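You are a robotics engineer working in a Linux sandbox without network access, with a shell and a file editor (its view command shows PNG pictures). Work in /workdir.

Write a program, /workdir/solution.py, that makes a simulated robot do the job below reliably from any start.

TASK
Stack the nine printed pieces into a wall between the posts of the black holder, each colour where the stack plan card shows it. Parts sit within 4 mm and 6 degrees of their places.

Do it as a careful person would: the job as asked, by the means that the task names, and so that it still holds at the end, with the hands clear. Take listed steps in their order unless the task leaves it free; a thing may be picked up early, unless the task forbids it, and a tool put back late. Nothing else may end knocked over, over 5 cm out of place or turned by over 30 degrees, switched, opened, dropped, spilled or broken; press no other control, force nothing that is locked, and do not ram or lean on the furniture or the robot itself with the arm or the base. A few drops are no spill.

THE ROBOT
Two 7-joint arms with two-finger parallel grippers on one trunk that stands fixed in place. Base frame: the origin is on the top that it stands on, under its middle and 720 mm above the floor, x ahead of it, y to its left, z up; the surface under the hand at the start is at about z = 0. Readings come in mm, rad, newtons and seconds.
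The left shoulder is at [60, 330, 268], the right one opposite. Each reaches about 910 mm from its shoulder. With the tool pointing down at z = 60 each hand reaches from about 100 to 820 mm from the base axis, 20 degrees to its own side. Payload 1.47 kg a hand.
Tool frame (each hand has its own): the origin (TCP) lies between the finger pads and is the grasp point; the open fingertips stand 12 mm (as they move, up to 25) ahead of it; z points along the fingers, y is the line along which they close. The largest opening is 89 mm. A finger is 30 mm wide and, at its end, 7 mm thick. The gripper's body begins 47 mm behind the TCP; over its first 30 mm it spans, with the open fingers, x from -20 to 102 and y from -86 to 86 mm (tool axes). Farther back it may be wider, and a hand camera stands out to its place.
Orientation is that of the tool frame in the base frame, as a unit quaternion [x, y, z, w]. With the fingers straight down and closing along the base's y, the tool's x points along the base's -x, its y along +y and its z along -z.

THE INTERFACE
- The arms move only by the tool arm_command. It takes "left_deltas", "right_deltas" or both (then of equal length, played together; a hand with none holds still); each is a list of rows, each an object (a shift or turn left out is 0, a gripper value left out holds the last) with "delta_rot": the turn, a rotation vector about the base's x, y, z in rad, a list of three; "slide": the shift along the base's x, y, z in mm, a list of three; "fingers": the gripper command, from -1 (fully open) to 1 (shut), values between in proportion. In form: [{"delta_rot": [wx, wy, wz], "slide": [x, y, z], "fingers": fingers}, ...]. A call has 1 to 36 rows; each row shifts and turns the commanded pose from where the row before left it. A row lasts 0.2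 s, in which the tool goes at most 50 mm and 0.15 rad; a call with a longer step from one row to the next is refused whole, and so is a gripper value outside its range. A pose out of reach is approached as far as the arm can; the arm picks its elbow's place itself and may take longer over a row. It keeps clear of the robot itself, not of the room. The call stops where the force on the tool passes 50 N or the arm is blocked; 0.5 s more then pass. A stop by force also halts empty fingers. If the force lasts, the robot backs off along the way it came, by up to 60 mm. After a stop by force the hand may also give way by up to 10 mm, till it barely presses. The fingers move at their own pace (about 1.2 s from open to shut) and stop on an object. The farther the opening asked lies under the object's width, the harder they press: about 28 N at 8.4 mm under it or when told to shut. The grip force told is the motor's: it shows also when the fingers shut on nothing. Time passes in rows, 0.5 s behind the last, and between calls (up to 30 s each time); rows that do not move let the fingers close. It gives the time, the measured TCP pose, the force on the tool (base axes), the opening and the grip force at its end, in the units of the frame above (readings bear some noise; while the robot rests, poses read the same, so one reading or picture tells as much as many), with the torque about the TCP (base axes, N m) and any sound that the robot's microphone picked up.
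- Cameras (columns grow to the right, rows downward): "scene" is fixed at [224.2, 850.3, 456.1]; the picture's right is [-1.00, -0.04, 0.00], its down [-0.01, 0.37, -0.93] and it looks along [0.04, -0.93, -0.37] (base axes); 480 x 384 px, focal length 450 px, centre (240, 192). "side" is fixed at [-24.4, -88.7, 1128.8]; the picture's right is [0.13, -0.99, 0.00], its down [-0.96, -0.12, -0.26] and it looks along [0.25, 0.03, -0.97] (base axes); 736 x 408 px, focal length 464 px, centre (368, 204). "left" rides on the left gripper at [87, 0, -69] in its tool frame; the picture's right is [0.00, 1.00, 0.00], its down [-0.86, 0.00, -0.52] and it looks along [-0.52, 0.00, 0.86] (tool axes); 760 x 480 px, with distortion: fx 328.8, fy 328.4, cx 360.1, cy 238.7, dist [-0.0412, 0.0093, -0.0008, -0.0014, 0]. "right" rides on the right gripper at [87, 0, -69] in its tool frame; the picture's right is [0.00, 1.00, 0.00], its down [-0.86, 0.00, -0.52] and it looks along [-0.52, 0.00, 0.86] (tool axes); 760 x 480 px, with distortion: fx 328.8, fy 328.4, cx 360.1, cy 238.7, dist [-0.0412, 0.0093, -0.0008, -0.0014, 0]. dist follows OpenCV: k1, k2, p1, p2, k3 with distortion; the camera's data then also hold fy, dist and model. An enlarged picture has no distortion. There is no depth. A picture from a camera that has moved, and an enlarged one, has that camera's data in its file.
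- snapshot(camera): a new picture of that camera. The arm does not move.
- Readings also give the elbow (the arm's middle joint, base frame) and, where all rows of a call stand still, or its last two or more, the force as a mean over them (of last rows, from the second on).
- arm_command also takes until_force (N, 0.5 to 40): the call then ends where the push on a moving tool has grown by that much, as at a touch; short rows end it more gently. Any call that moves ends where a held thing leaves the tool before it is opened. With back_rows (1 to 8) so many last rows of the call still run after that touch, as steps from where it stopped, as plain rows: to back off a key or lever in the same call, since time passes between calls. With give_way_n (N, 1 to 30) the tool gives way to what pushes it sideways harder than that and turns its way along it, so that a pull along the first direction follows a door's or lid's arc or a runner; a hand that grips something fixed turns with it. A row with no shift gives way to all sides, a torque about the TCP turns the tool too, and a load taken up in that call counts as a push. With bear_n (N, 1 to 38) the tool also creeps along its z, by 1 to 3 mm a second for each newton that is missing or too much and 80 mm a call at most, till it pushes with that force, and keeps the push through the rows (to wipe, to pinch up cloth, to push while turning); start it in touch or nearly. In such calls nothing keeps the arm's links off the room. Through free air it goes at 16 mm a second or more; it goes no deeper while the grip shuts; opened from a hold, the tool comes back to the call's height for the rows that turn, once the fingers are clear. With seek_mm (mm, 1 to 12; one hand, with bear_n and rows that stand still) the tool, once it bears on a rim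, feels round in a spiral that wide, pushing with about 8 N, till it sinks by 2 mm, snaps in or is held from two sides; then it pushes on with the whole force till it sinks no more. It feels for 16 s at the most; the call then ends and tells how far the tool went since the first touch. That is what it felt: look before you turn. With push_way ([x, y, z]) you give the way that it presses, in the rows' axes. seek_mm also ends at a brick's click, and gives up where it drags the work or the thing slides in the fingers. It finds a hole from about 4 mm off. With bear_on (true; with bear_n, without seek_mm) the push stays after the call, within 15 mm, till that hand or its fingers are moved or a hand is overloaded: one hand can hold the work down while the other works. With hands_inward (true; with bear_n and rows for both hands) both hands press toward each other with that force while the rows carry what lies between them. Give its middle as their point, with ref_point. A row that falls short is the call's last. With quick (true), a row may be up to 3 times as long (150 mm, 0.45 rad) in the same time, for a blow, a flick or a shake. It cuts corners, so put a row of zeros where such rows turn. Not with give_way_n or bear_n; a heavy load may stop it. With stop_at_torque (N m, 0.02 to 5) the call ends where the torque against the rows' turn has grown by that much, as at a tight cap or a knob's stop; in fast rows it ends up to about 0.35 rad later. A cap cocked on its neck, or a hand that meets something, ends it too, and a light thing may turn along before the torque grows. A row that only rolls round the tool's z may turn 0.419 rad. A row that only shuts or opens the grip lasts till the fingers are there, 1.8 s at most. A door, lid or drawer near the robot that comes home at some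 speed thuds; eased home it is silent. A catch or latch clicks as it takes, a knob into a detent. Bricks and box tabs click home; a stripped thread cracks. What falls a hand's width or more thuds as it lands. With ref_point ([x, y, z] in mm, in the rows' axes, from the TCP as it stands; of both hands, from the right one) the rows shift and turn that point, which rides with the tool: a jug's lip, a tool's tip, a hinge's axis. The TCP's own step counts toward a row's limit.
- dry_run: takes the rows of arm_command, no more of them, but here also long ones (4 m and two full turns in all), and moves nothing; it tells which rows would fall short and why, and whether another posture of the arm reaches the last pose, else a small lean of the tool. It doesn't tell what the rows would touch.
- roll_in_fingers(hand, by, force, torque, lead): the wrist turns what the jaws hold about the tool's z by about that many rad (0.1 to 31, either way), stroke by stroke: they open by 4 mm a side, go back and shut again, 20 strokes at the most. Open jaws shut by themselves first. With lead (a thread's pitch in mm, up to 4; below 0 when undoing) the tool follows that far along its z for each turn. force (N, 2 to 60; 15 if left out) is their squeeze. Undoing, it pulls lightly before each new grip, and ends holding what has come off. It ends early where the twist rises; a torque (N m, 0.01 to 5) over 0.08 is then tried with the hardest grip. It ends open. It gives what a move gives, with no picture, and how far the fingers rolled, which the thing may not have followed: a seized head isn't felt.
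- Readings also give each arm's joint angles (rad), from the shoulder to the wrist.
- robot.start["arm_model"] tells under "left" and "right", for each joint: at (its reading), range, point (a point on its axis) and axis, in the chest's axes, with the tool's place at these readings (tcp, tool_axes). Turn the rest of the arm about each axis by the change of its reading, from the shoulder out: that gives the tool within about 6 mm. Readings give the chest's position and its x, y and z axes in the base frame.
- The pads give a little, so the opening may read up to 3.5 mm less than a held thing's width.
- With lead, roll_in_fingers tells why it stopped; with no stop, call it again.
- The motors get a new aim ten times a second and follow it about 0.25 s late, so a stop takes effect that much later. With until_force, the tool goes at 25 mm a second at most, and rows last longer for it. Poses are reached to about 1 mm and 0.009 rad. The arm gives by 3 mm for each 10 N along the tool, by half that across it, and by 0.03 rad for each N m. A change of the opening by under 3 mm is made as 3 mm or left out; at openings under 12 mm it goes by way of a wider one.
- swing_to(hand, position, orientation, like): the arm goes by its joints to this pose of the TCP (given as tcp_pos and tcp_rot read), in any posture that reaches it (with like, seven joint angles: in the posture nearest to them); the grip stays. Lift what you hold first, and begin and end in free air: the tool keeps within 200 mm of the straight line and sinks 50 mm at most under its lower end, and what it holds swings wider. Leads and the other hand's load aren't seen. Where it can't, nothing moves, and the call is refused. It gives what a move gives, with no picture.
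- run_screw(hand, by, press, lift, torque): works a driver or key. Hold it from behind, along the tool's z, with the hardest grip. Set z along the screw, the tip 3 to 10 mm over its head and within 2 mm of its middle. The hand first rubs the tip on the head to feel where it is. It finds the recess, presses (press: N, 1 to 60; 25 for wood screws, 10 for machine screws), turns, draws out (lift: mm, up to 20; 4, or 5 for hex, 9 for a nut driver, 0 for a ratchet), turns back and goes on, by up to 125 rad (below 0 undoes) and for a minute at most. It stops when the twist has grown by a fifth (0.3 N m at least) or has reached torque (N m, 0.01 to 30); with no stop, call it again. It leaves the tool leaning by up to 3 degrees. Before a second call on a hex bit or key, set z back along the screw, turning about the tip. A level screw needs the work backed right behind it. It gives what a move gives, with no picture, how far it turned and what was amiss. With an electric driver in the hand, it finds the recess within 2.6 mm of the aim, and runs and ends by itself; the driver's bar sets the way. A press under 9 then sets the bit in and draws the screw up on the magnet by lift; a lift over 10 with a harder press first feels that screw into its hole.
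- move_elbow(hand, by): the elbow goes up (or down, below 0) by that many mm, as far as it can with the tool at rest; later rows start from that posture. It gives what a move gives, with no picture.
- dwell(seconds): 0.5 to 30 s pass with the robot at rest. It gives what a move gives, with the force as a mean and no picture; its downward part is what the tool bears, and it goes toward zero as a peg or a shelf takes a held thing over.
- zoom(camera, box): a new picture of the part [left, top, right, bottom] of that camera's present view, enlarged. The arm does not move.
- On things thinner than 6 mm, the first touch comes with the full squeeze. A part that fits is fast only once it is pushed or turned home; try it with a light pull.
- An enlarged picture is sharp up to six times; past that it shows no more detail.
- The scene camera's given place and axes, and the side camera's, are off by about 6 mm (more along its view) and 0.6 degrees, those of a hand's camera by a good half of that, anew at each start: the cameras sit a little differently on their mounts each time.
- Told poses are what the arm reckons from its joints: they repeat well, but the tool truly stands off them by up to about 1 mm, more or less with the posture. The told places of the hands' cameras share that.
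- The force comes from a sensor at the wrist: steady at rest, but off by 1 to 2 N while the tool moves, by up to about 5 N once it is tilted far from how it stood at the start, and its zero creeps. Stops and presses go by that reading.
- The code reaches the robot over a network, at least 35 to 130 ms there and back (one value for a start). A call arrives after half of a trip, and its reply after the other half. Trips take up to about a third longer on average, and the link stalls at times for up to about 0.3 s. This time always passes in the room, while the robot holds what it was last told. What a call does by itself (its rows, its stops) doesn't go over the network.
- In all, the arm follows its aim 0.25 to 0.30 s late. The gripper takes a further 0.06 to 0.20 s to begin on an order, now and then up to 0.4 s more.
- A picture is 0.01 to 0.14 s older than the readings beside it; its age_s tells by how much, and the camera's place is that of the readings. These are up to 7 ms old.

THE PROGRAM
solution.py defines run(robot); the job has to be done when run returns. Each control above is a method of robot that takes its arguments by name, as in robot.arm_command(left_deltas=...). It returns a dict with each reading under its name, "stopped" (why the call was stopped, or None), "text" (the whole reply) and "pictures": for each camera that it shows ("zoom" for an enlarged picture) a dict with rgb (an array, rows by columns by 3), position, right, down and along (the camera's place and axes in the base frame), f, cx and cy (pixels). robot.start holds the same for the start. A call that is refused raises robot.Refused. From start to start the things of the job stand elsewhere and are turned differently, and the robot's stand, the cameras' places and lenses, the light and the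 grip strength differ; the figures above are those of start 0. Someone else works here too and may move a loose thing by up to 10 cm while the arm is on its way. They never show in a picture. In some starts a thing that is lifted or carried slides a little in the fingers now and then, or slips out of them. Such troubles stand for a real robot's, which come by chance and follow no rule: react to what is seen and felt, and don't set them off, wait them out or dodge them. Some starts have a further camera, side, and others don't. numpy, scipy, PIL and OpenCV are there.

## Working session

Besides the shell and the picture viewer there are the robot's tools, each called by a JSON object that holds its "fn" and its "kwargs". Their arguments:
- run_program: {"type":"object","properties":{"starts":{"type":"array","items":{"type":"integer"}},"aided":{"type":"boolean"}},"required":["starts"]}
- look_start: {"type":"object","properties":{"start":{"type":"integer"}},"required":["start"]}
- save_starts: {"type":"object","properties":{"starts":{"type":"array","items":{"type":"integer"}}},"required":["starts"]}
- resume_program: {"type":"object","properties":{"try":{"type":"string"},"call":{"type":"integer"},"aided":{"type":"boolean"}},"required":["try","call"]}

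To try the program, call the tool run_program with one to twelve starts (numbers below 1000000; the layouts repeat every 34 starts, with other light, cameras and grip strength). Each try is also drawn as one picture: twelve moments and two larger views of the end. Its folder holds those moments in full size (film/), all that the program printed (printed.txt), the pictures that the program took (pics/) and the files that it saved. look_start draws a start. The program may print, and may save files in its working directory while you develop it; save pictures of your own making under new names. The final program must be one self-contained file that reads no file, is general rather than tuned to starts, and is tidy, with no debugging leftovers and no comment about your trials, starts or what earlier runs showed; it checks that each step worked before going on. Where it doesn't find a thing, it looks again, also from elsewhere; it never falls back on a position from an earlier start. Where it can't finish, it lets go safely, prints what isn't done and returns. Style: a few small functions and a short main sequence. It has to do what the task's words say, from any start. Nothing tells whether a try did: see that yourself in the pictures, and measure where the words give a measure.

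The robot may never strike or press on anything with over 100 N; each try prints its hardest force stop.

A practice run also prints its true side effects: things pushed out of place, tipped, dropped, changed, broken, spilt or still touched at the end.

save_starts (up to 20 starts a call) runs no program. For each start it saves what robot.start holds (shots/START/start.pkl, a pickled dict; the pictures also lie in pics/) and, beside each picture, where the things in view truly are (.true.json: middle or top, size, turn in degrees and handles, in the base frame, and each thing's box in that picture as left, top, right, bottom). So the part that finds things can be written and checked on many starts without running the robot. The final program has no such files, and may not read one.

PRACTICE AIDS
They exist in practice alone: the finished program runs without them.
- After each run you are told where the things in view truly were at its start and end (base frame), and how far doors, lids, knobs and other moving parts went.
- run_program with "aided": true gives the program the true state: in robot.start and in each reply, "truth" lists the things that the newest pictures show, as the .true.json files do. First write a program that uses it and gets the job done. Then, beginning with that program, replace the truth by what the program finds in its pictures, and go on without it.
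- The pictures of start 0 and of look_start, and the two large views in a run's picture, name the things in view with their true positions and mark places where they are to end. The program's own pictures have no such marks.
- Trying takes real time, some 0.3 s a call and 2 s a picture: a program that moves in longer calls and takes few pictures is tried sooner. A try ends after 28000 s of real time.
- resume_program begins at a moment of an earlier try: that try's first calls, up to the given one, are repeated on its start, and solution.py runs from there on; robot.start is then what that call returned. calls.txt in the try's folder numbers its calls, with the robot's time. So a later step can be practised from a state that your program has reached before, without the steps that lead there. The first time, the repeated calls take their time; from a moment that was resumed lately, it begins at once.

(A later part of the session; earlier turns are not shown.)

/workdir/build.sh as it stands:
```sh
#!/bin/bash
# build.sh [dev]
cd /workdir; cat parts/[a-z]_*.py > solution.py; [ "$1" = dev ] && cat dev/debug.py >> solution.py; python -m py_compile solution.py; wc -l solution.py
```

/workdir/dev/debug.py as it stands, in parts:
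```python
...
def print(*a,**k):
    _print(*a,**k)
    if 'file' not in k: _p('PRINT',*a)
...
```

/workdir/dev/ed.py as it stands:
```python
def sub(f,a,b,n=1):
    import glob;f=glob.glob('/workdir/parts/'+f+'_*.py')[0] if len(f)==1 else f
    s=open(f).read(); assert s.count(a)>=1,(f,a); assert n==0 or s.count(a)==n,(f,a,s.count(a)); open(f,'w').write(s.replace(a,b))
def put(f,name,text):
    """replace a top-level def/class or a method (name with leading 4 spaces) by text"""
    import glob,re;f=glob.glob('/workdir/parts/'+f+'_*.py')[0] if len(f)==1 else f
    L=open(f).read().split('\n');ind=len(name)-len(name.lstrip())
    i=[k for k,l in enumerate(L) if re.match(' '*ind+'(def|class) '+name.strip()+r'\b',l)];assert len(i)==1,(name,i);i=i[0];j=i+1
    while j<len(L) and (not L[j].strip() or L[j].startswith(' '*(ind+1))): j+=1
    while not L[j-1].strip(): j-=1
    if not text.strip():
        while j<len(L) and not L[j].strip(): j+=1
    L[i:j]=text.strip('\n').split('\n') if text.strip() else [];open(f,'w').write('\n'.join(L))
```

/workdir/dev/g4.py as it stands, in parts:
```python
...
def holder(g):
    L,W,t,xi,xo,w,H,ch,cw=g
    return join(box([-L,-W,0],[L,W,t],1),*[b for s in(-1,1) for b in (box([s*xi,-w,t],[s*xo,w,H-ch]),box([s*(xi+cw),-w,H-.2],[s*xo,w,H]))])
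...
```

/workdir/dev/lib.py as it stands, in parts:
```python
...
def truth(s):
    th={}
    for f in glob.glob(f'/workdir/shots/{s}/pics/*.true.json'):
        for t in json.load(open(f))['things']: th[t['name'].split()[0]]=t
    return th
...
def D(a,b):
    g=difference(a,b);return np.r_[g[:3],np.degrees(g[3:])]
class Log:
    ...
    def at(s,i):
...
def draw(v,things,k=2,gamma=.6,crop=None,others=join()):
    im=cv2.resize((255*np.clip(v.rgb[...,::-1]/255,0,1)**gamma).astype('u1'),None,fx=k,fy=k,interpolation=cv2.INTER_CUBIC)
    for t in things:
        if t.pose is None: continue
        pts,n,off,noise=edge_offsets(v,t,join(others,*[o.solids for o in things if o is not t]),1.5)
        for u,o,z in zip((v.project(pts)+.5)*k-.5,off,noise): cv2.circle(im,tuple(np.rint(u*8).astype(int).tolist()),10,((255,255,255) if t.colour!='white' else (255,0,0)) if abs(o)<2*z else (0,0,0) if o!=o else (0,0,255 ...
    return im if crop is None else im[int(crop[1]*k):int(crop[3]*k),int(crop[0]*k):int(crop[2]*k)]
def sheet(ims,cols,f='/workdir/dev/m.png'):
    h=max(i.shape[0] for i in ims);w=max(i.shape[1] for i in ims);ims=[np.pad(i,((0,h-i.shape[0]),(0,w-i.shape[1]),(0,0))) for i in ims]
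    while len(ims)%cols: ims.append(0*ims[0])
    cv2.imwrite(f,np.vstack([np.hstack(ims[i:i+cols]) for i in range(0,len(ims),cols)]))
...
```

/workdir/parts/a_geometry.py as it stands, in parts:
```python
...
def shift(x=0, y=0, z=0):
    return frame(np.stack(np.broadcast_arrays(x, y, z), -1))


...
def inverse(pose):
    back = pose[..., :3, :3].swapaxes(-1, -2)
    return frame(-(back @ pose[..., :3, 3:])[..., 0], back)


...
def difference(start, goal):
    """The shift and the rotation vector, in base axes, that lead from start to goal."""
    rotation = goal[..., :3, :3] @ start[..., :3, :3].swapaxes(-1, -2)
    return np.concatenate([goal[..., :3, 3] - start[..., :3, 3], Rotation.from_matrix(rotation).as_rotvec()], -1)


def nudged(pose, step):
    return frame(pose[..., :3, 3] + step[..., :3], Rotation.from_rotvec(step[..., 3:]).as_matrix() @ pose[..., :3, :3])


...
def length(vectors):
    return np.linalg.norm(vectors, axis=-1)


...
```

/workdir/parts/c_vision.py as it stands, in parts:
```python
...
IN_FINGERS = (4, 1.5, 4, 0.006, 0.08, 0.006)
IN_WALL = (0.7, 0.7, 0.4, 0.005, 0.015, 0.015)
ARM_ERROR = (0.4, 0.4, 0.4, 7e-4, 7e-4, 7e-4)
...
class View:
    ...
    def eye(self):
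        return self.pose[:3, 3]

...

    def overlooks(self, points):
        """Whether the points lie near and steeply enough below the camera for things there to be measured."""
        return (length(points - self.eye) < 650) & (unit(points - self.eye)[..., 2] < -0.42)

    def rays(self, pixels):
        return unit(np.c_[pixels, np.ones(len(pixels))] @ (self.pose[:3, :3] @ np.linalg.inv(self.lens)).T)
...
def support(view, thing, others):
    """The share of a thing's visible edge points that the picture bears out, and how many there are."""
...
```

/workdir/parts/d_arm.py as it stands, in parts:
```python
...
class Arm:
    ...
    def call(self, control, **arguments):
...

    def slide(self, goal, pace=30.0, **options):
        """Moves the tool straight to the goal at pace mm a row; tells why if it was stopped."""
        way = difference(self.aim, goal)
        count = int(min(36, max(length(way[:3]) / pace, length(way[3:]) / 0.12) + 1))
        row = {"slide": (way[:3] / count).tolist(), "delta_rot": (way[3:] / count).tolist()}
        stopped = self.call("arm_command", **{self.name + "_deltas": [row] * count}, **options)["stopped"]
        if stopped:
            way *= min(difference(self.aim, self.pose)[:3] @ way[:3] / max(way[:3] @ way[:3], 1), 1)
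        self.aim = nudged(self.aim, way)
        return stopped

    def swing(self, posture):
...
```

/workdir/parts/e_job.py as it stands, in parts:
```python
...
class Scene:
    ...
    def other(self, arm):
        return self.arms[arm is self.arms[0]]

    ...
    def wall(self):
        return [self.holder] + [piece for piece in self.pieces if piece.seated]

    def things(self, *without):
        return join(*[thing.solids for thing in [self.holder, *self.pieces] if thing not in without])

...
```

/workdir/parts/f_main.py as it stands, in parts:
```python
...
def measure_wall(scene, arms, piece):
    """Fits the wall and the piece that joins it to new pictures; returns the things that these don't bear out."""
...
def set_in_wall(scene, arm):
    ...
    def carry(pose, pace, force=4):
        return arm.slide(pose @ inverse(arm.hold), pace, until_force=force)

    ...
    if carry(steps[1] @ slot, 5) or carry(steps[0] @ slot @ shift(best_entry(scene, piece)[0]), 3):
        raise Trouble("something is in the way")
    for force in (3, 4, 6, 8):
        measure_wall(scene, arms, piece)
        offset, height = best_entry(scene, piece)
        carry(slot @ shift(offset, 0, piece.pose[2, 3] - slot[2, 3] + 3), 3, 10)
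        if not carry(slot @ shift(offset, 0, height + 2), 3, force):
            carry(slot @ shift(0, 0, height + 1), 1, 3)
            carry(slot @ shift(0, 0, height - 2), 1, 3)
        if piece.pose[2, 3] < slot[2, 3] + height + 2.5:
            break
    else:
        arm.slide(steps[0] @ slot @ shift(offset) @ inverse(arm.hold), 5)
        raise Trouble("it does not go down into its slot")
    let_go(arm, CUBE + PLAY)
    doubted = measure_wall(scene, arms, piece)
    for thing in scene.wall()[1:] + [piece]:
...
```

View /workdir/dev/m.png

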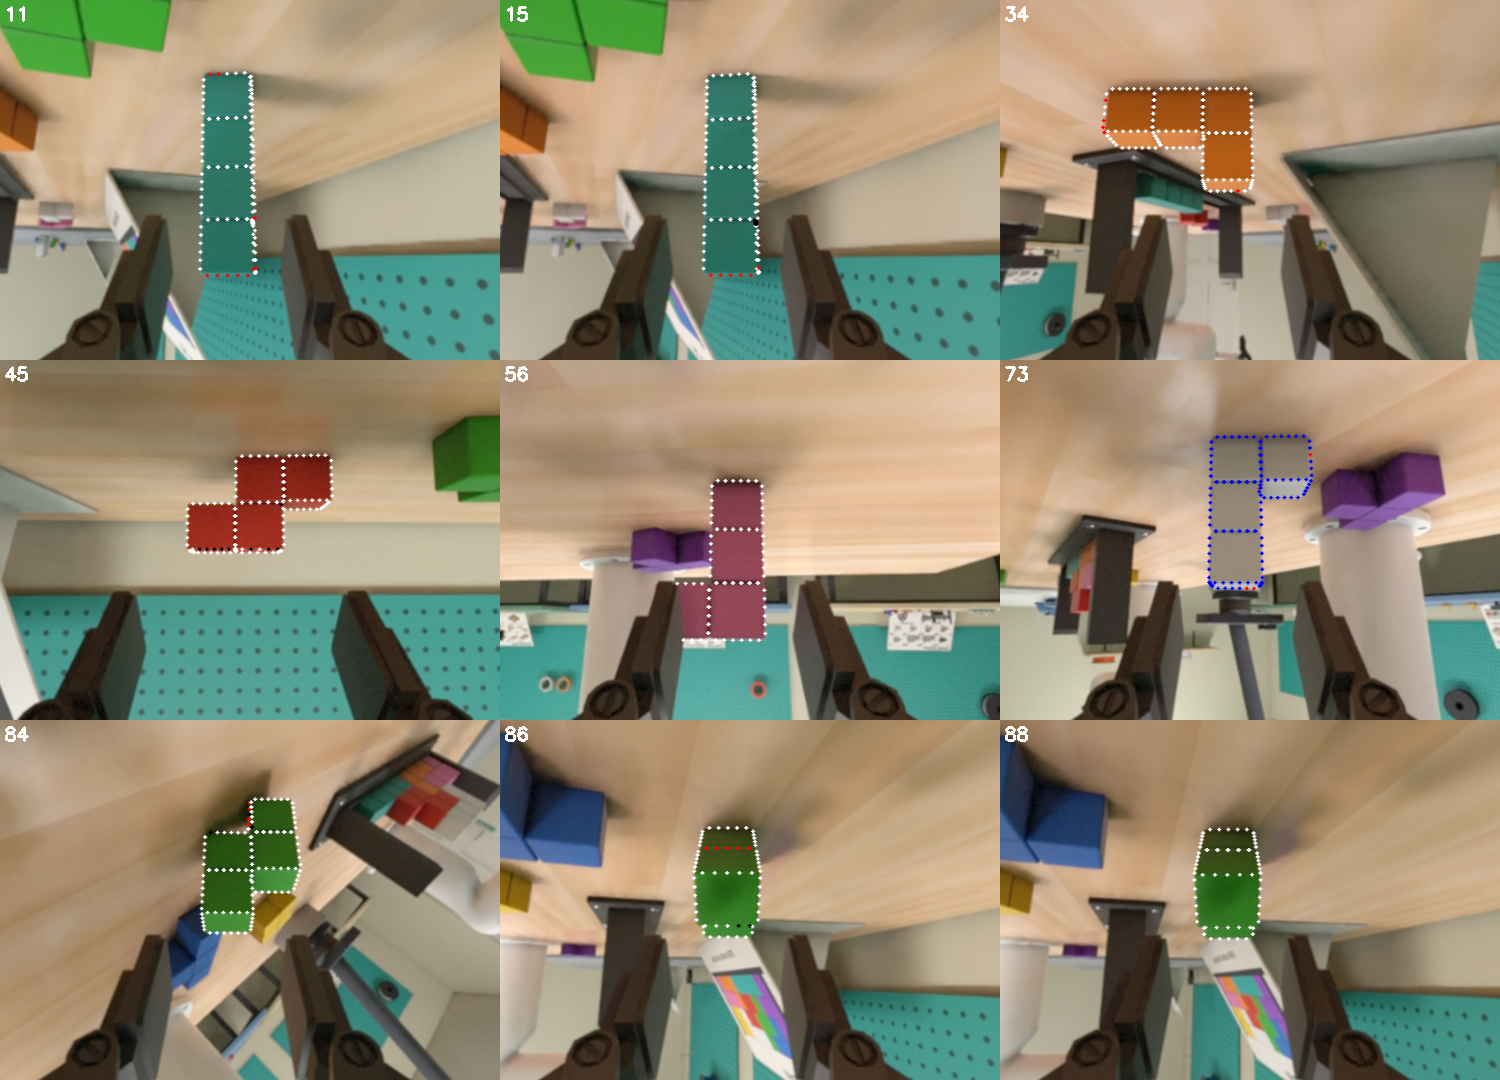

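```bash
cd /workdir; sed -n '/#9[6] /,/#113 /p' runs/010_start0/trace.txt | cut -c1-170;  sed -n '/#199 /,/#228 /p' runs/010_start0/trace.txt | cut -c1-170
```

```text
  #96 right swing_to t=182/228 w=88.8 F=[-0.8 -0.1 -0.1]  
  #97 left dwell t=183/229 w=27.2 F=[-0.2 -0.5 -0.4]  
  #98 pic 23 snapshot set_in_wall/measure_wall
  #99 pic 24 zoom set_in_wall/measure_wall
      MEASURE 2 change(tool) [ 2.34 -0.16  0.45  0.12  0.02 -0.04] slot off [ 10.2  -60.03  27.96   0.24  -0.04   0.03] vs truth [ 0.22  0.22 -0.53] 
  #100 left arm_command t=187/238 w=27.2 F=[-0.2 -0.4 -0.3]  
      slide [60.14  2.19 -9.51] err [-0.14 -0.09  0.51  0.12 -0.08  0.03]
      entry [ 0. -0.]
  #101 left arm_command t=189/240 w=27.2 F=[-0.3 -0.6 -0.7]  
      slide [ 0.13  8.09 -0.51] err [-0.53 -0.59  0.71 -0.04 -0.24  0.03]
  #102 left dwell t=190/242 w=27.2 F=[-0.3 -0.6 -0.5]  
  #103 pic 25 snapshot set_in_wall/measure_wall
  #104 pic 26 zoom set_in_wall/measure_wall
      MEASURE 2 change(tool) [ 0.16  0.51 -0.3  -0.01 -0.07  0.02] slot off [ 0.77 -0.94 19.41  0.23  0.03  0.01] vs truth [-0.21  0.32 -0.03] 
      entry [ 0. -0.]
  #105 left arm_command t=192/248 w=27.2 F=[-0.2 -0.7 -0.3]  
      slide [1.03 0.78 3.  ] err [-0.13 -0.78  0.9  -0.05 -0.31  0.01]
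  #106 left arm_command t=194/250 w=27.2 F=[-0.2 -0.4 -0.5]  
      slide [  0.15   0.79 -21.31] err [-1.15 -0.79  0.51  0.11 -0.15  0.01]
  #107 left arm_command t=194/251 w=27.2 F=[-0.2 -0.4 -0.5]  
      slide [ 1.15  0.79 -1.51] err [-1.05 -0.59  0.51  0.11 -0.15  0.01]
  #108 left arm_command t=196/253 w=27.2 F=[-0.2 -0.6  0.2] stopped in row 4 (left hand): the force on the tool changed by as much as was asked; the commanded pose now li
      slide [ 1.05  0.59 -3.51] err [-0.85 -0.99  2.41 -0.05 -0.31  0.01]
  #109 left arm_command t=197/254 w=43.2 F=[-0.3 -0.3 -0.1]  
  #110 left arm_command t=199/255 w=43.2 F=[-0.2 -0.5 -0.2]  
      slide [ 1.03  0.92 70.  ] err [-1.03 -0.52 -0.3  -0.05 -0.31  0.01]
  #111 left dwell t=200/257 w=43.2 F=[-0.2 -0.4 -0.1]  
  #112 pic 27 snapshot set_in_wall/measure_wall
  #113 pic 28 zoom set_in_wall/measure_wall
  #199 pic 47 snapshot pick/confirm
  #200 left arm_command t=352/434 w=43.5 F=[ 0.  -0.8 -0.1]  
      slide [ 0.1  -0.03 -9.89] err [ 0.2  -0.27  0.59 -0.    0.    0.08]
  #201 left arm_command t=356/436 w=43.5 F=[ 0.  -0.7  0.2]  
      slide [ -0.2    0.27 -60.59] err [-0.1  -0.27  0.39  0.16  0.    0.08]
  #202 left arm_command t=358/438 w=27.2 F=[-0.2 -0.8  0.1]  
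  #203 left arm_command t=359/439 w=27.2 F=[ 0.  -0.6 -0.3]  
      slide [ 0.3   0.27 48.91] err [-0.2  -0.27  1.09  0.16  0.    0.08]
  #204 left swing_to t=362/442 w=27.2 F=[ 0.1 -0.4 -0.8]  
  #205 left swing_to t=364/444 w=27.2 F=[ 0.2 -0.6 -0.1]  
  #206 right swing_to t=366/447 w=71.2 F=[-0.2 -0.5 -0.1]  
  #207 right swing_to t=368/449 w=71.2 F=[-0.6  0.  -0.3]  
  #208 left dwell t=369/450 w=27.2 F=[ 0.  -0.6 -0.3]  
  #209 pic 48 snapshot set_in_wall/measure_wall
  #210 pic 49 zoom set_in_wall/measure_wall
      MEASURE 2 change(tool) [-0.75  0.05  2.03 -0.14  4.21 -0.29] slot off [  0.37 -60.07  48.08   0.32   4.12  -0.03] vs truth [ 0.4   0.13 -0.41] 
  #211 left arm_command t=373/458 w=27.2 F=[ 0.  -0.8 -0.3]  
      slide [60.12  1.01 -8.85] err [-0.22 -0.21  0.15 -0.01 -0.09 -0.12]
      entry [-1.4  0.4]
  #212 left arm_command t=374/459 w=27.2 F=[-0.1 -0.9 -0.2]  
      slide [ 0.22  1.61 -0.15] err [-0.32 -0.51  0.05 -0.01 -0.08  0.04]
  #213 left dwell t=375/460 w=27.2 F=[-0.1 -0.9 -0.1]  
  #214 pic 50 snapshot set_in_wall/measure_wall
  #215 pic 51 zoom set_in_wall/measure_wall
      MEASURE 2 change(tool) [ 0.34 -0.03  0.13 -0.12 -0.53  0.17] slot off [-1.22 -0.33 39.89  0.21 -0.54 -0.12] vs truth [-0.2  -0.12 -0.55] 
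      entry [-1.3  1.2]
  #216 left arm_command t=377/465 w=27.2 F=[ 0.1 -0.9 -0.4]  
      slide [ 0.34 -0.    3.1 ] err [-0.24 -0.8  -0.4  -0.13 -0.13 -0.04]
  #217 left arm_command t=381/468 w=27.2 F=[ 0.  -0.7 -0.1]  
      slide [  0.27   0.8  -39.29] err [ 0.33 -0.6   0.49 -0.14 -0.13 -0.12]
  #218 left arm_command t=382/469 w=27.2 F=[-0.1 -0.6 -0.1]  
      slide [-0.33 -0.7  -1.49] err [ 0.13 -0.4   0.19 -0.14 -0.13 -0.12]
  #219 left arm_command t=383/470 w=27.2 F=[ 0.  -0.7 -0.2]  
      slide [-0.12  0.4  -3.19] err [ 0.02 -0.5   0.99 -0.14 -0.13 -0.12]
  #220 left arm_command t=384/471 w=43.5 F=[-0.1 -0.7  0.2]  
  #221 left arm_command t=386/472 w=43.5 F=[-0.2 -0.7  0. ]  
      slide [ 0.12  4.79 68.88] err [-0.32  0.01  0.92 -0.13 -0.13 -0.04]
  #222 left dwell t=387/473 w=43.5 F=[ 0.1 -0.7  0.2]  
  #223 pic 52 snapshot set_in_wall/measure_wall
  #224 pic 53 zoom set_in_wall/measure_wall
      MEASURE 2 change(tool) [ 0.05  0.31  0.81 -0.31 -0.06 -0.32] slot off [ 0.52  0.33 -0.6   0.42 -0.2   0.21] vs truth [ 0.54  0.57 -0.04] 
          teal [ 0.74 -0.75  1.15  0.43 -1.01  0.13]
          orange [ 0.04 -0.45  0.1  -0.08  0.81 -1.57]
  #225 right swing_to t=391/479 w=71.2 F=[-0.3  0.2 -0.5]  
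  #226 right swing_to t=393/480 w=71.2 F=[-0.3  0.1 -0.3]  
PLAN pink right cost 13.6 at [ 334.31 -460.86   13.6 ] tilt 45 w 27.2 -> [ 262.35 -470.01   48.49] 45
  #227 left swing_to t=397/485 w=43.5 F=[-0.2 -0.9 -0.3]  
  #228 left swing_to t=399/487 w=43.5 F=[-0.1 -0.9  0. ]  
```

```bash
cd /workdir; cat > dev/mw.py <<'EOF'
from lib import *
# mw.py run start idx... : redo measure_wall at picture idx (own) and idx+1 (zoom)
def redo(g,i):
    two=i+1<len(g.L) and g.L[i+1]['n']==g.L[i]['n']+1
    vs=[g.at(j) for j in ([i+1] if two else [])+[i]][::-1];sc=g.sc;arms=[g.arm,sc.other(g.arm)][:len(vs)]
    if two: g.truth.update({t['name'].split()[0]:t for t in g.L[i+1]['truth'] or []})
    it=iter(vs);sc.snapshot=lambda *a:next(it);arms[0].call=lambda *a,**k:0
    r=measure_wall(sc,arms,g.piece);del arms[0].call
    return vs,r
if __name__=='__main__':
  g=Log(sys.argv[1],sys.argv[2]);ims=[]
  for i in map(int,sys.argv[3:]):
    vs,r=redo(g,i);sc=g.sc;th=sc.wall()+[g.piece]
    for t in th: print(i,t.colour,D(t.slot,inverse(sc.holder.pose)@t.pose) if t.slot is not None else '',['%.2f %d'%support(v,t,sc.things(t)) for v in vs])
    for v in vs: print('  cam',D(v.told,v.pose)*[1,1,1,10,10,10]);ims.append(draw(v,th,1))
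  sheet(ims,2)
EOF
python dev/mw.py 10 0 48 52 80
```

```text
48 black  ['1.00 56', '0.66 177']
48 teal [ 0.5 -1.1  1.1  0.6  0.1  0.1] ['0.99 128', '0.97 117']
48 orange [-0.1 -0.6  0.1  0.1 -0.1 -0.7] ['0.69 35', '0.92 132']
48 red [  0.4 -60.1  48.1   0.3   4.1  -0. ] ['0.85 67', '0.99 80']
  cam [ 1.   1.   0.4  0.2 -0.3  0.2]
  cam [ 0.3 -0.4  0.2 -0.7 -0.1 -0.1]
52 black  ['1.00 142', '0.72 176']
52 teal [ 0.7 -0.7  1.2  0.4 -1.   0.1] ['0.85 54', '0.97 68']
52 orange [ 0.  -0.4  0.1 -0.1  0.8 -1.6] ['0.00 0', '0.96 103']
52 red [ 0.5  0.3 -0.6  0.4 -0.2  0.2] ['0.87 98', '0.99 143']
  cam [ 1.   1.   0.2  0.1 -0.1 -0.1]
  cam [ 0.2 -0.4  0.2 -0.8  0.  -0.4]
80 black  ['0.97 139', '0.72 137']
80 teal [ 0.5 -0.7  0.8  0.4 -0.9  0.6] ['1.00 8', '0.97 68']
80 orange [-0.   0.2  0.  -0.3  0.4 -0.5] ['0.00 0', '1.00 56']
80 red [ 0.8  0.2 -0.6  1.   0.6  0.3] ['0.90 51', '0.94 94']
80 pink [ 0.2  0.4  0.   0.8  0.3 -0.3] ['1.00 11', '0.98 109']
80 white [ 0.7 -0.1 -1.1  0.4  0.4 -0.3] ['0.99 83', '1.00 134']
  cam [ 0.4 -0.4  0.2 -0.3  0.1 -0.1]
  cam [ 0.2  0.1  0.1 -0.1  0.  -0.1]
```

View /workdir/dev/m.png

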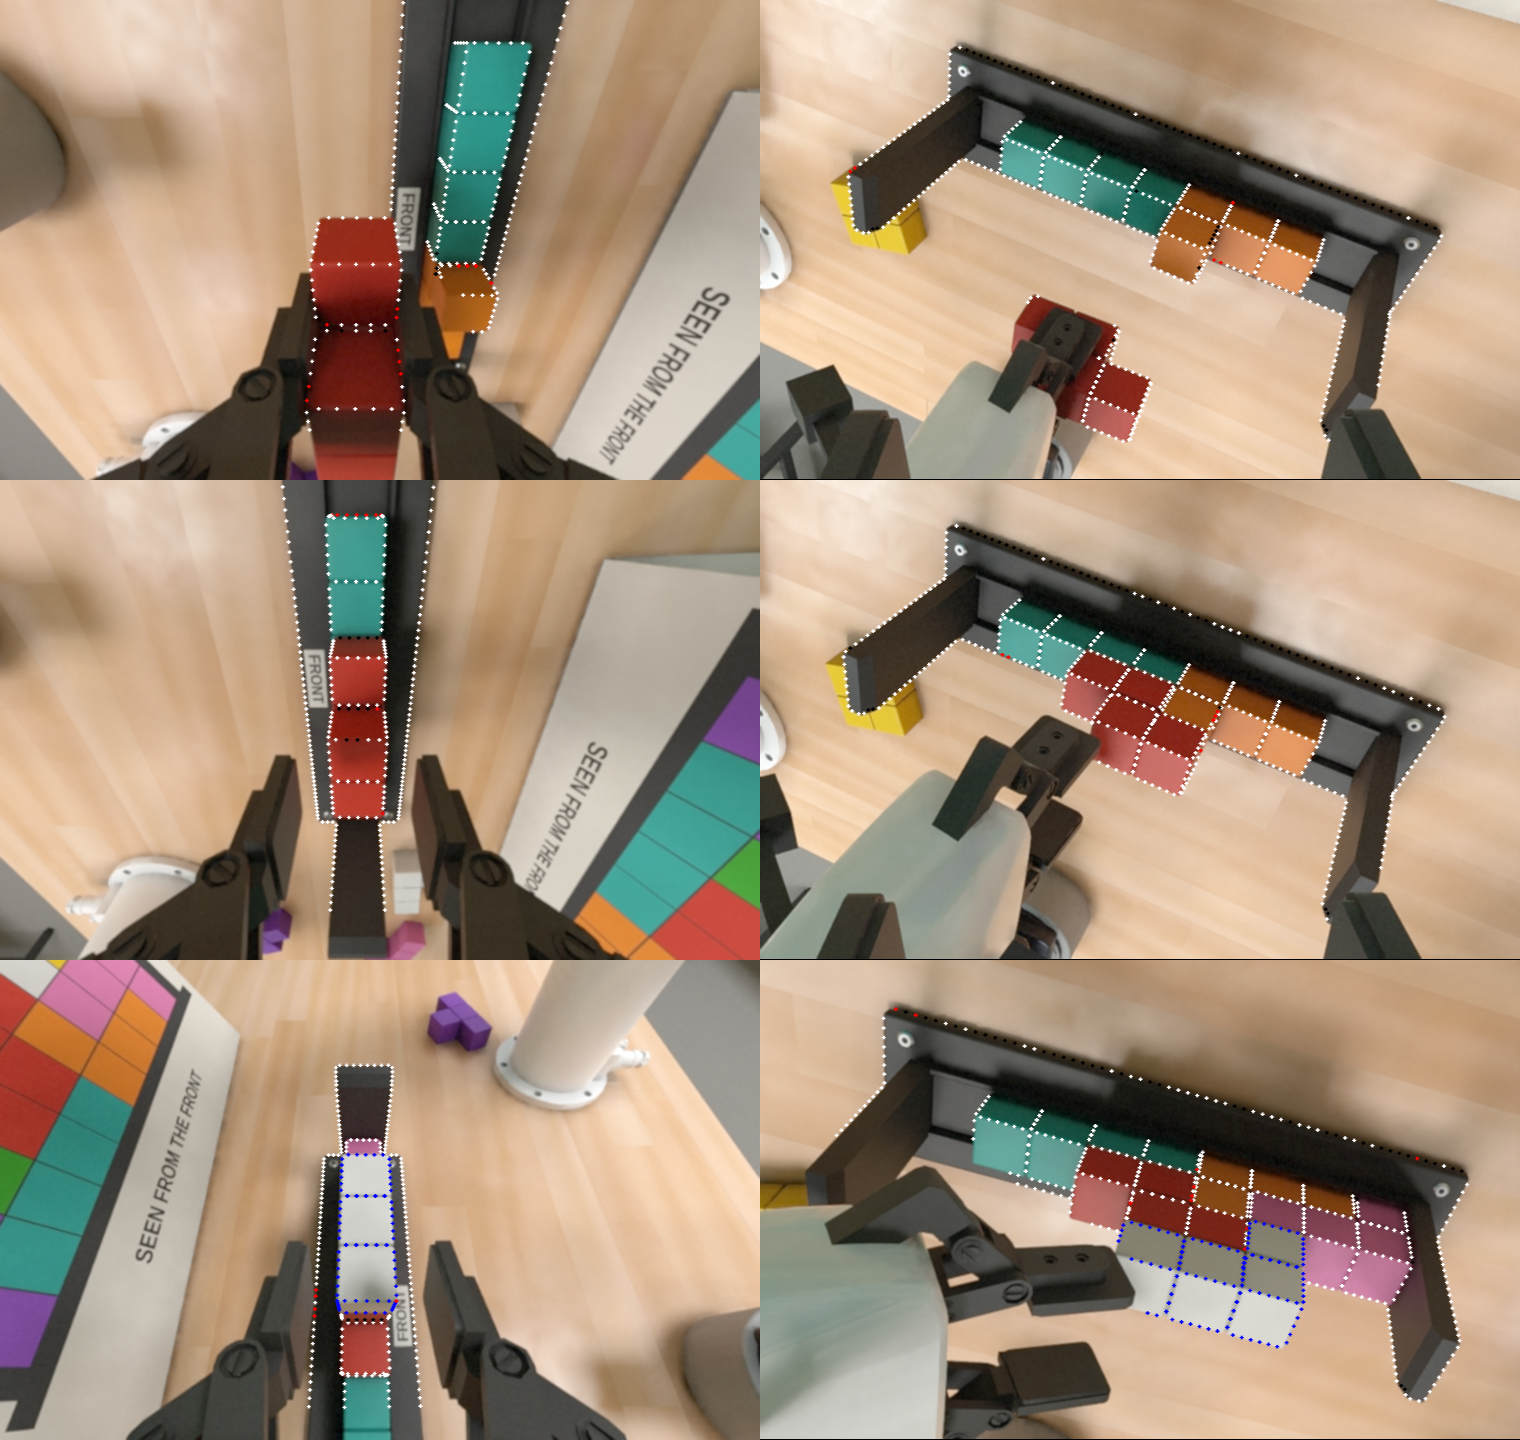

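```bash
cd /workdir/dev && python - <<'EOF'
from ed import *
put('c','    overlooks','''
    def overlooks(self, points):
        """Whether the camera is near and high enough to measure things at these points."""
        return length(points - self.eye) < min(650, np.sqrt(1300 * max(self.eye[2], 60)))
''')
sub('c','IN_WALL = (0.7, 0.7, 0.4, 0.005, 0.015, 0.015)','IN_WALL = (0.5, 0.1, 0.03, 0.001, 0.003, 0.003)')
put('d','    slide','''
    def slide(self, goal, pace=30.0, **options):
        """Moves the tool straight to the goal at pace mm a row; tells why if it was stopped.
        Each move makes up for half of what the last one missed its aim by."""
        way = difference(nudged(self.aim, difference(self.aim, self.pose) / 2), goal)
        count = int(min(36, max(length(way[:3]) / pace, length(way[3:]) / 0.12) + 1))
        row = {"slide": (way[:3] / count).tolist(), "delta_rot": (way[3:] / count).tolist()}
        stopped = self.call("arm_command", **{self.name + "_deltas": [row] * count}, **options)["stopped"]
        self.aim = self.pose if stopped else goal
        return stopped
''')
sub('f','carry(slot @ shift(0, 0, height - 2), 1, 3)','carry(slot @ shift(0, 0, height - 4), 1, 3)')
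EOF
cd ..; ./build.sh dev
```

```text
1347 solution.py
```

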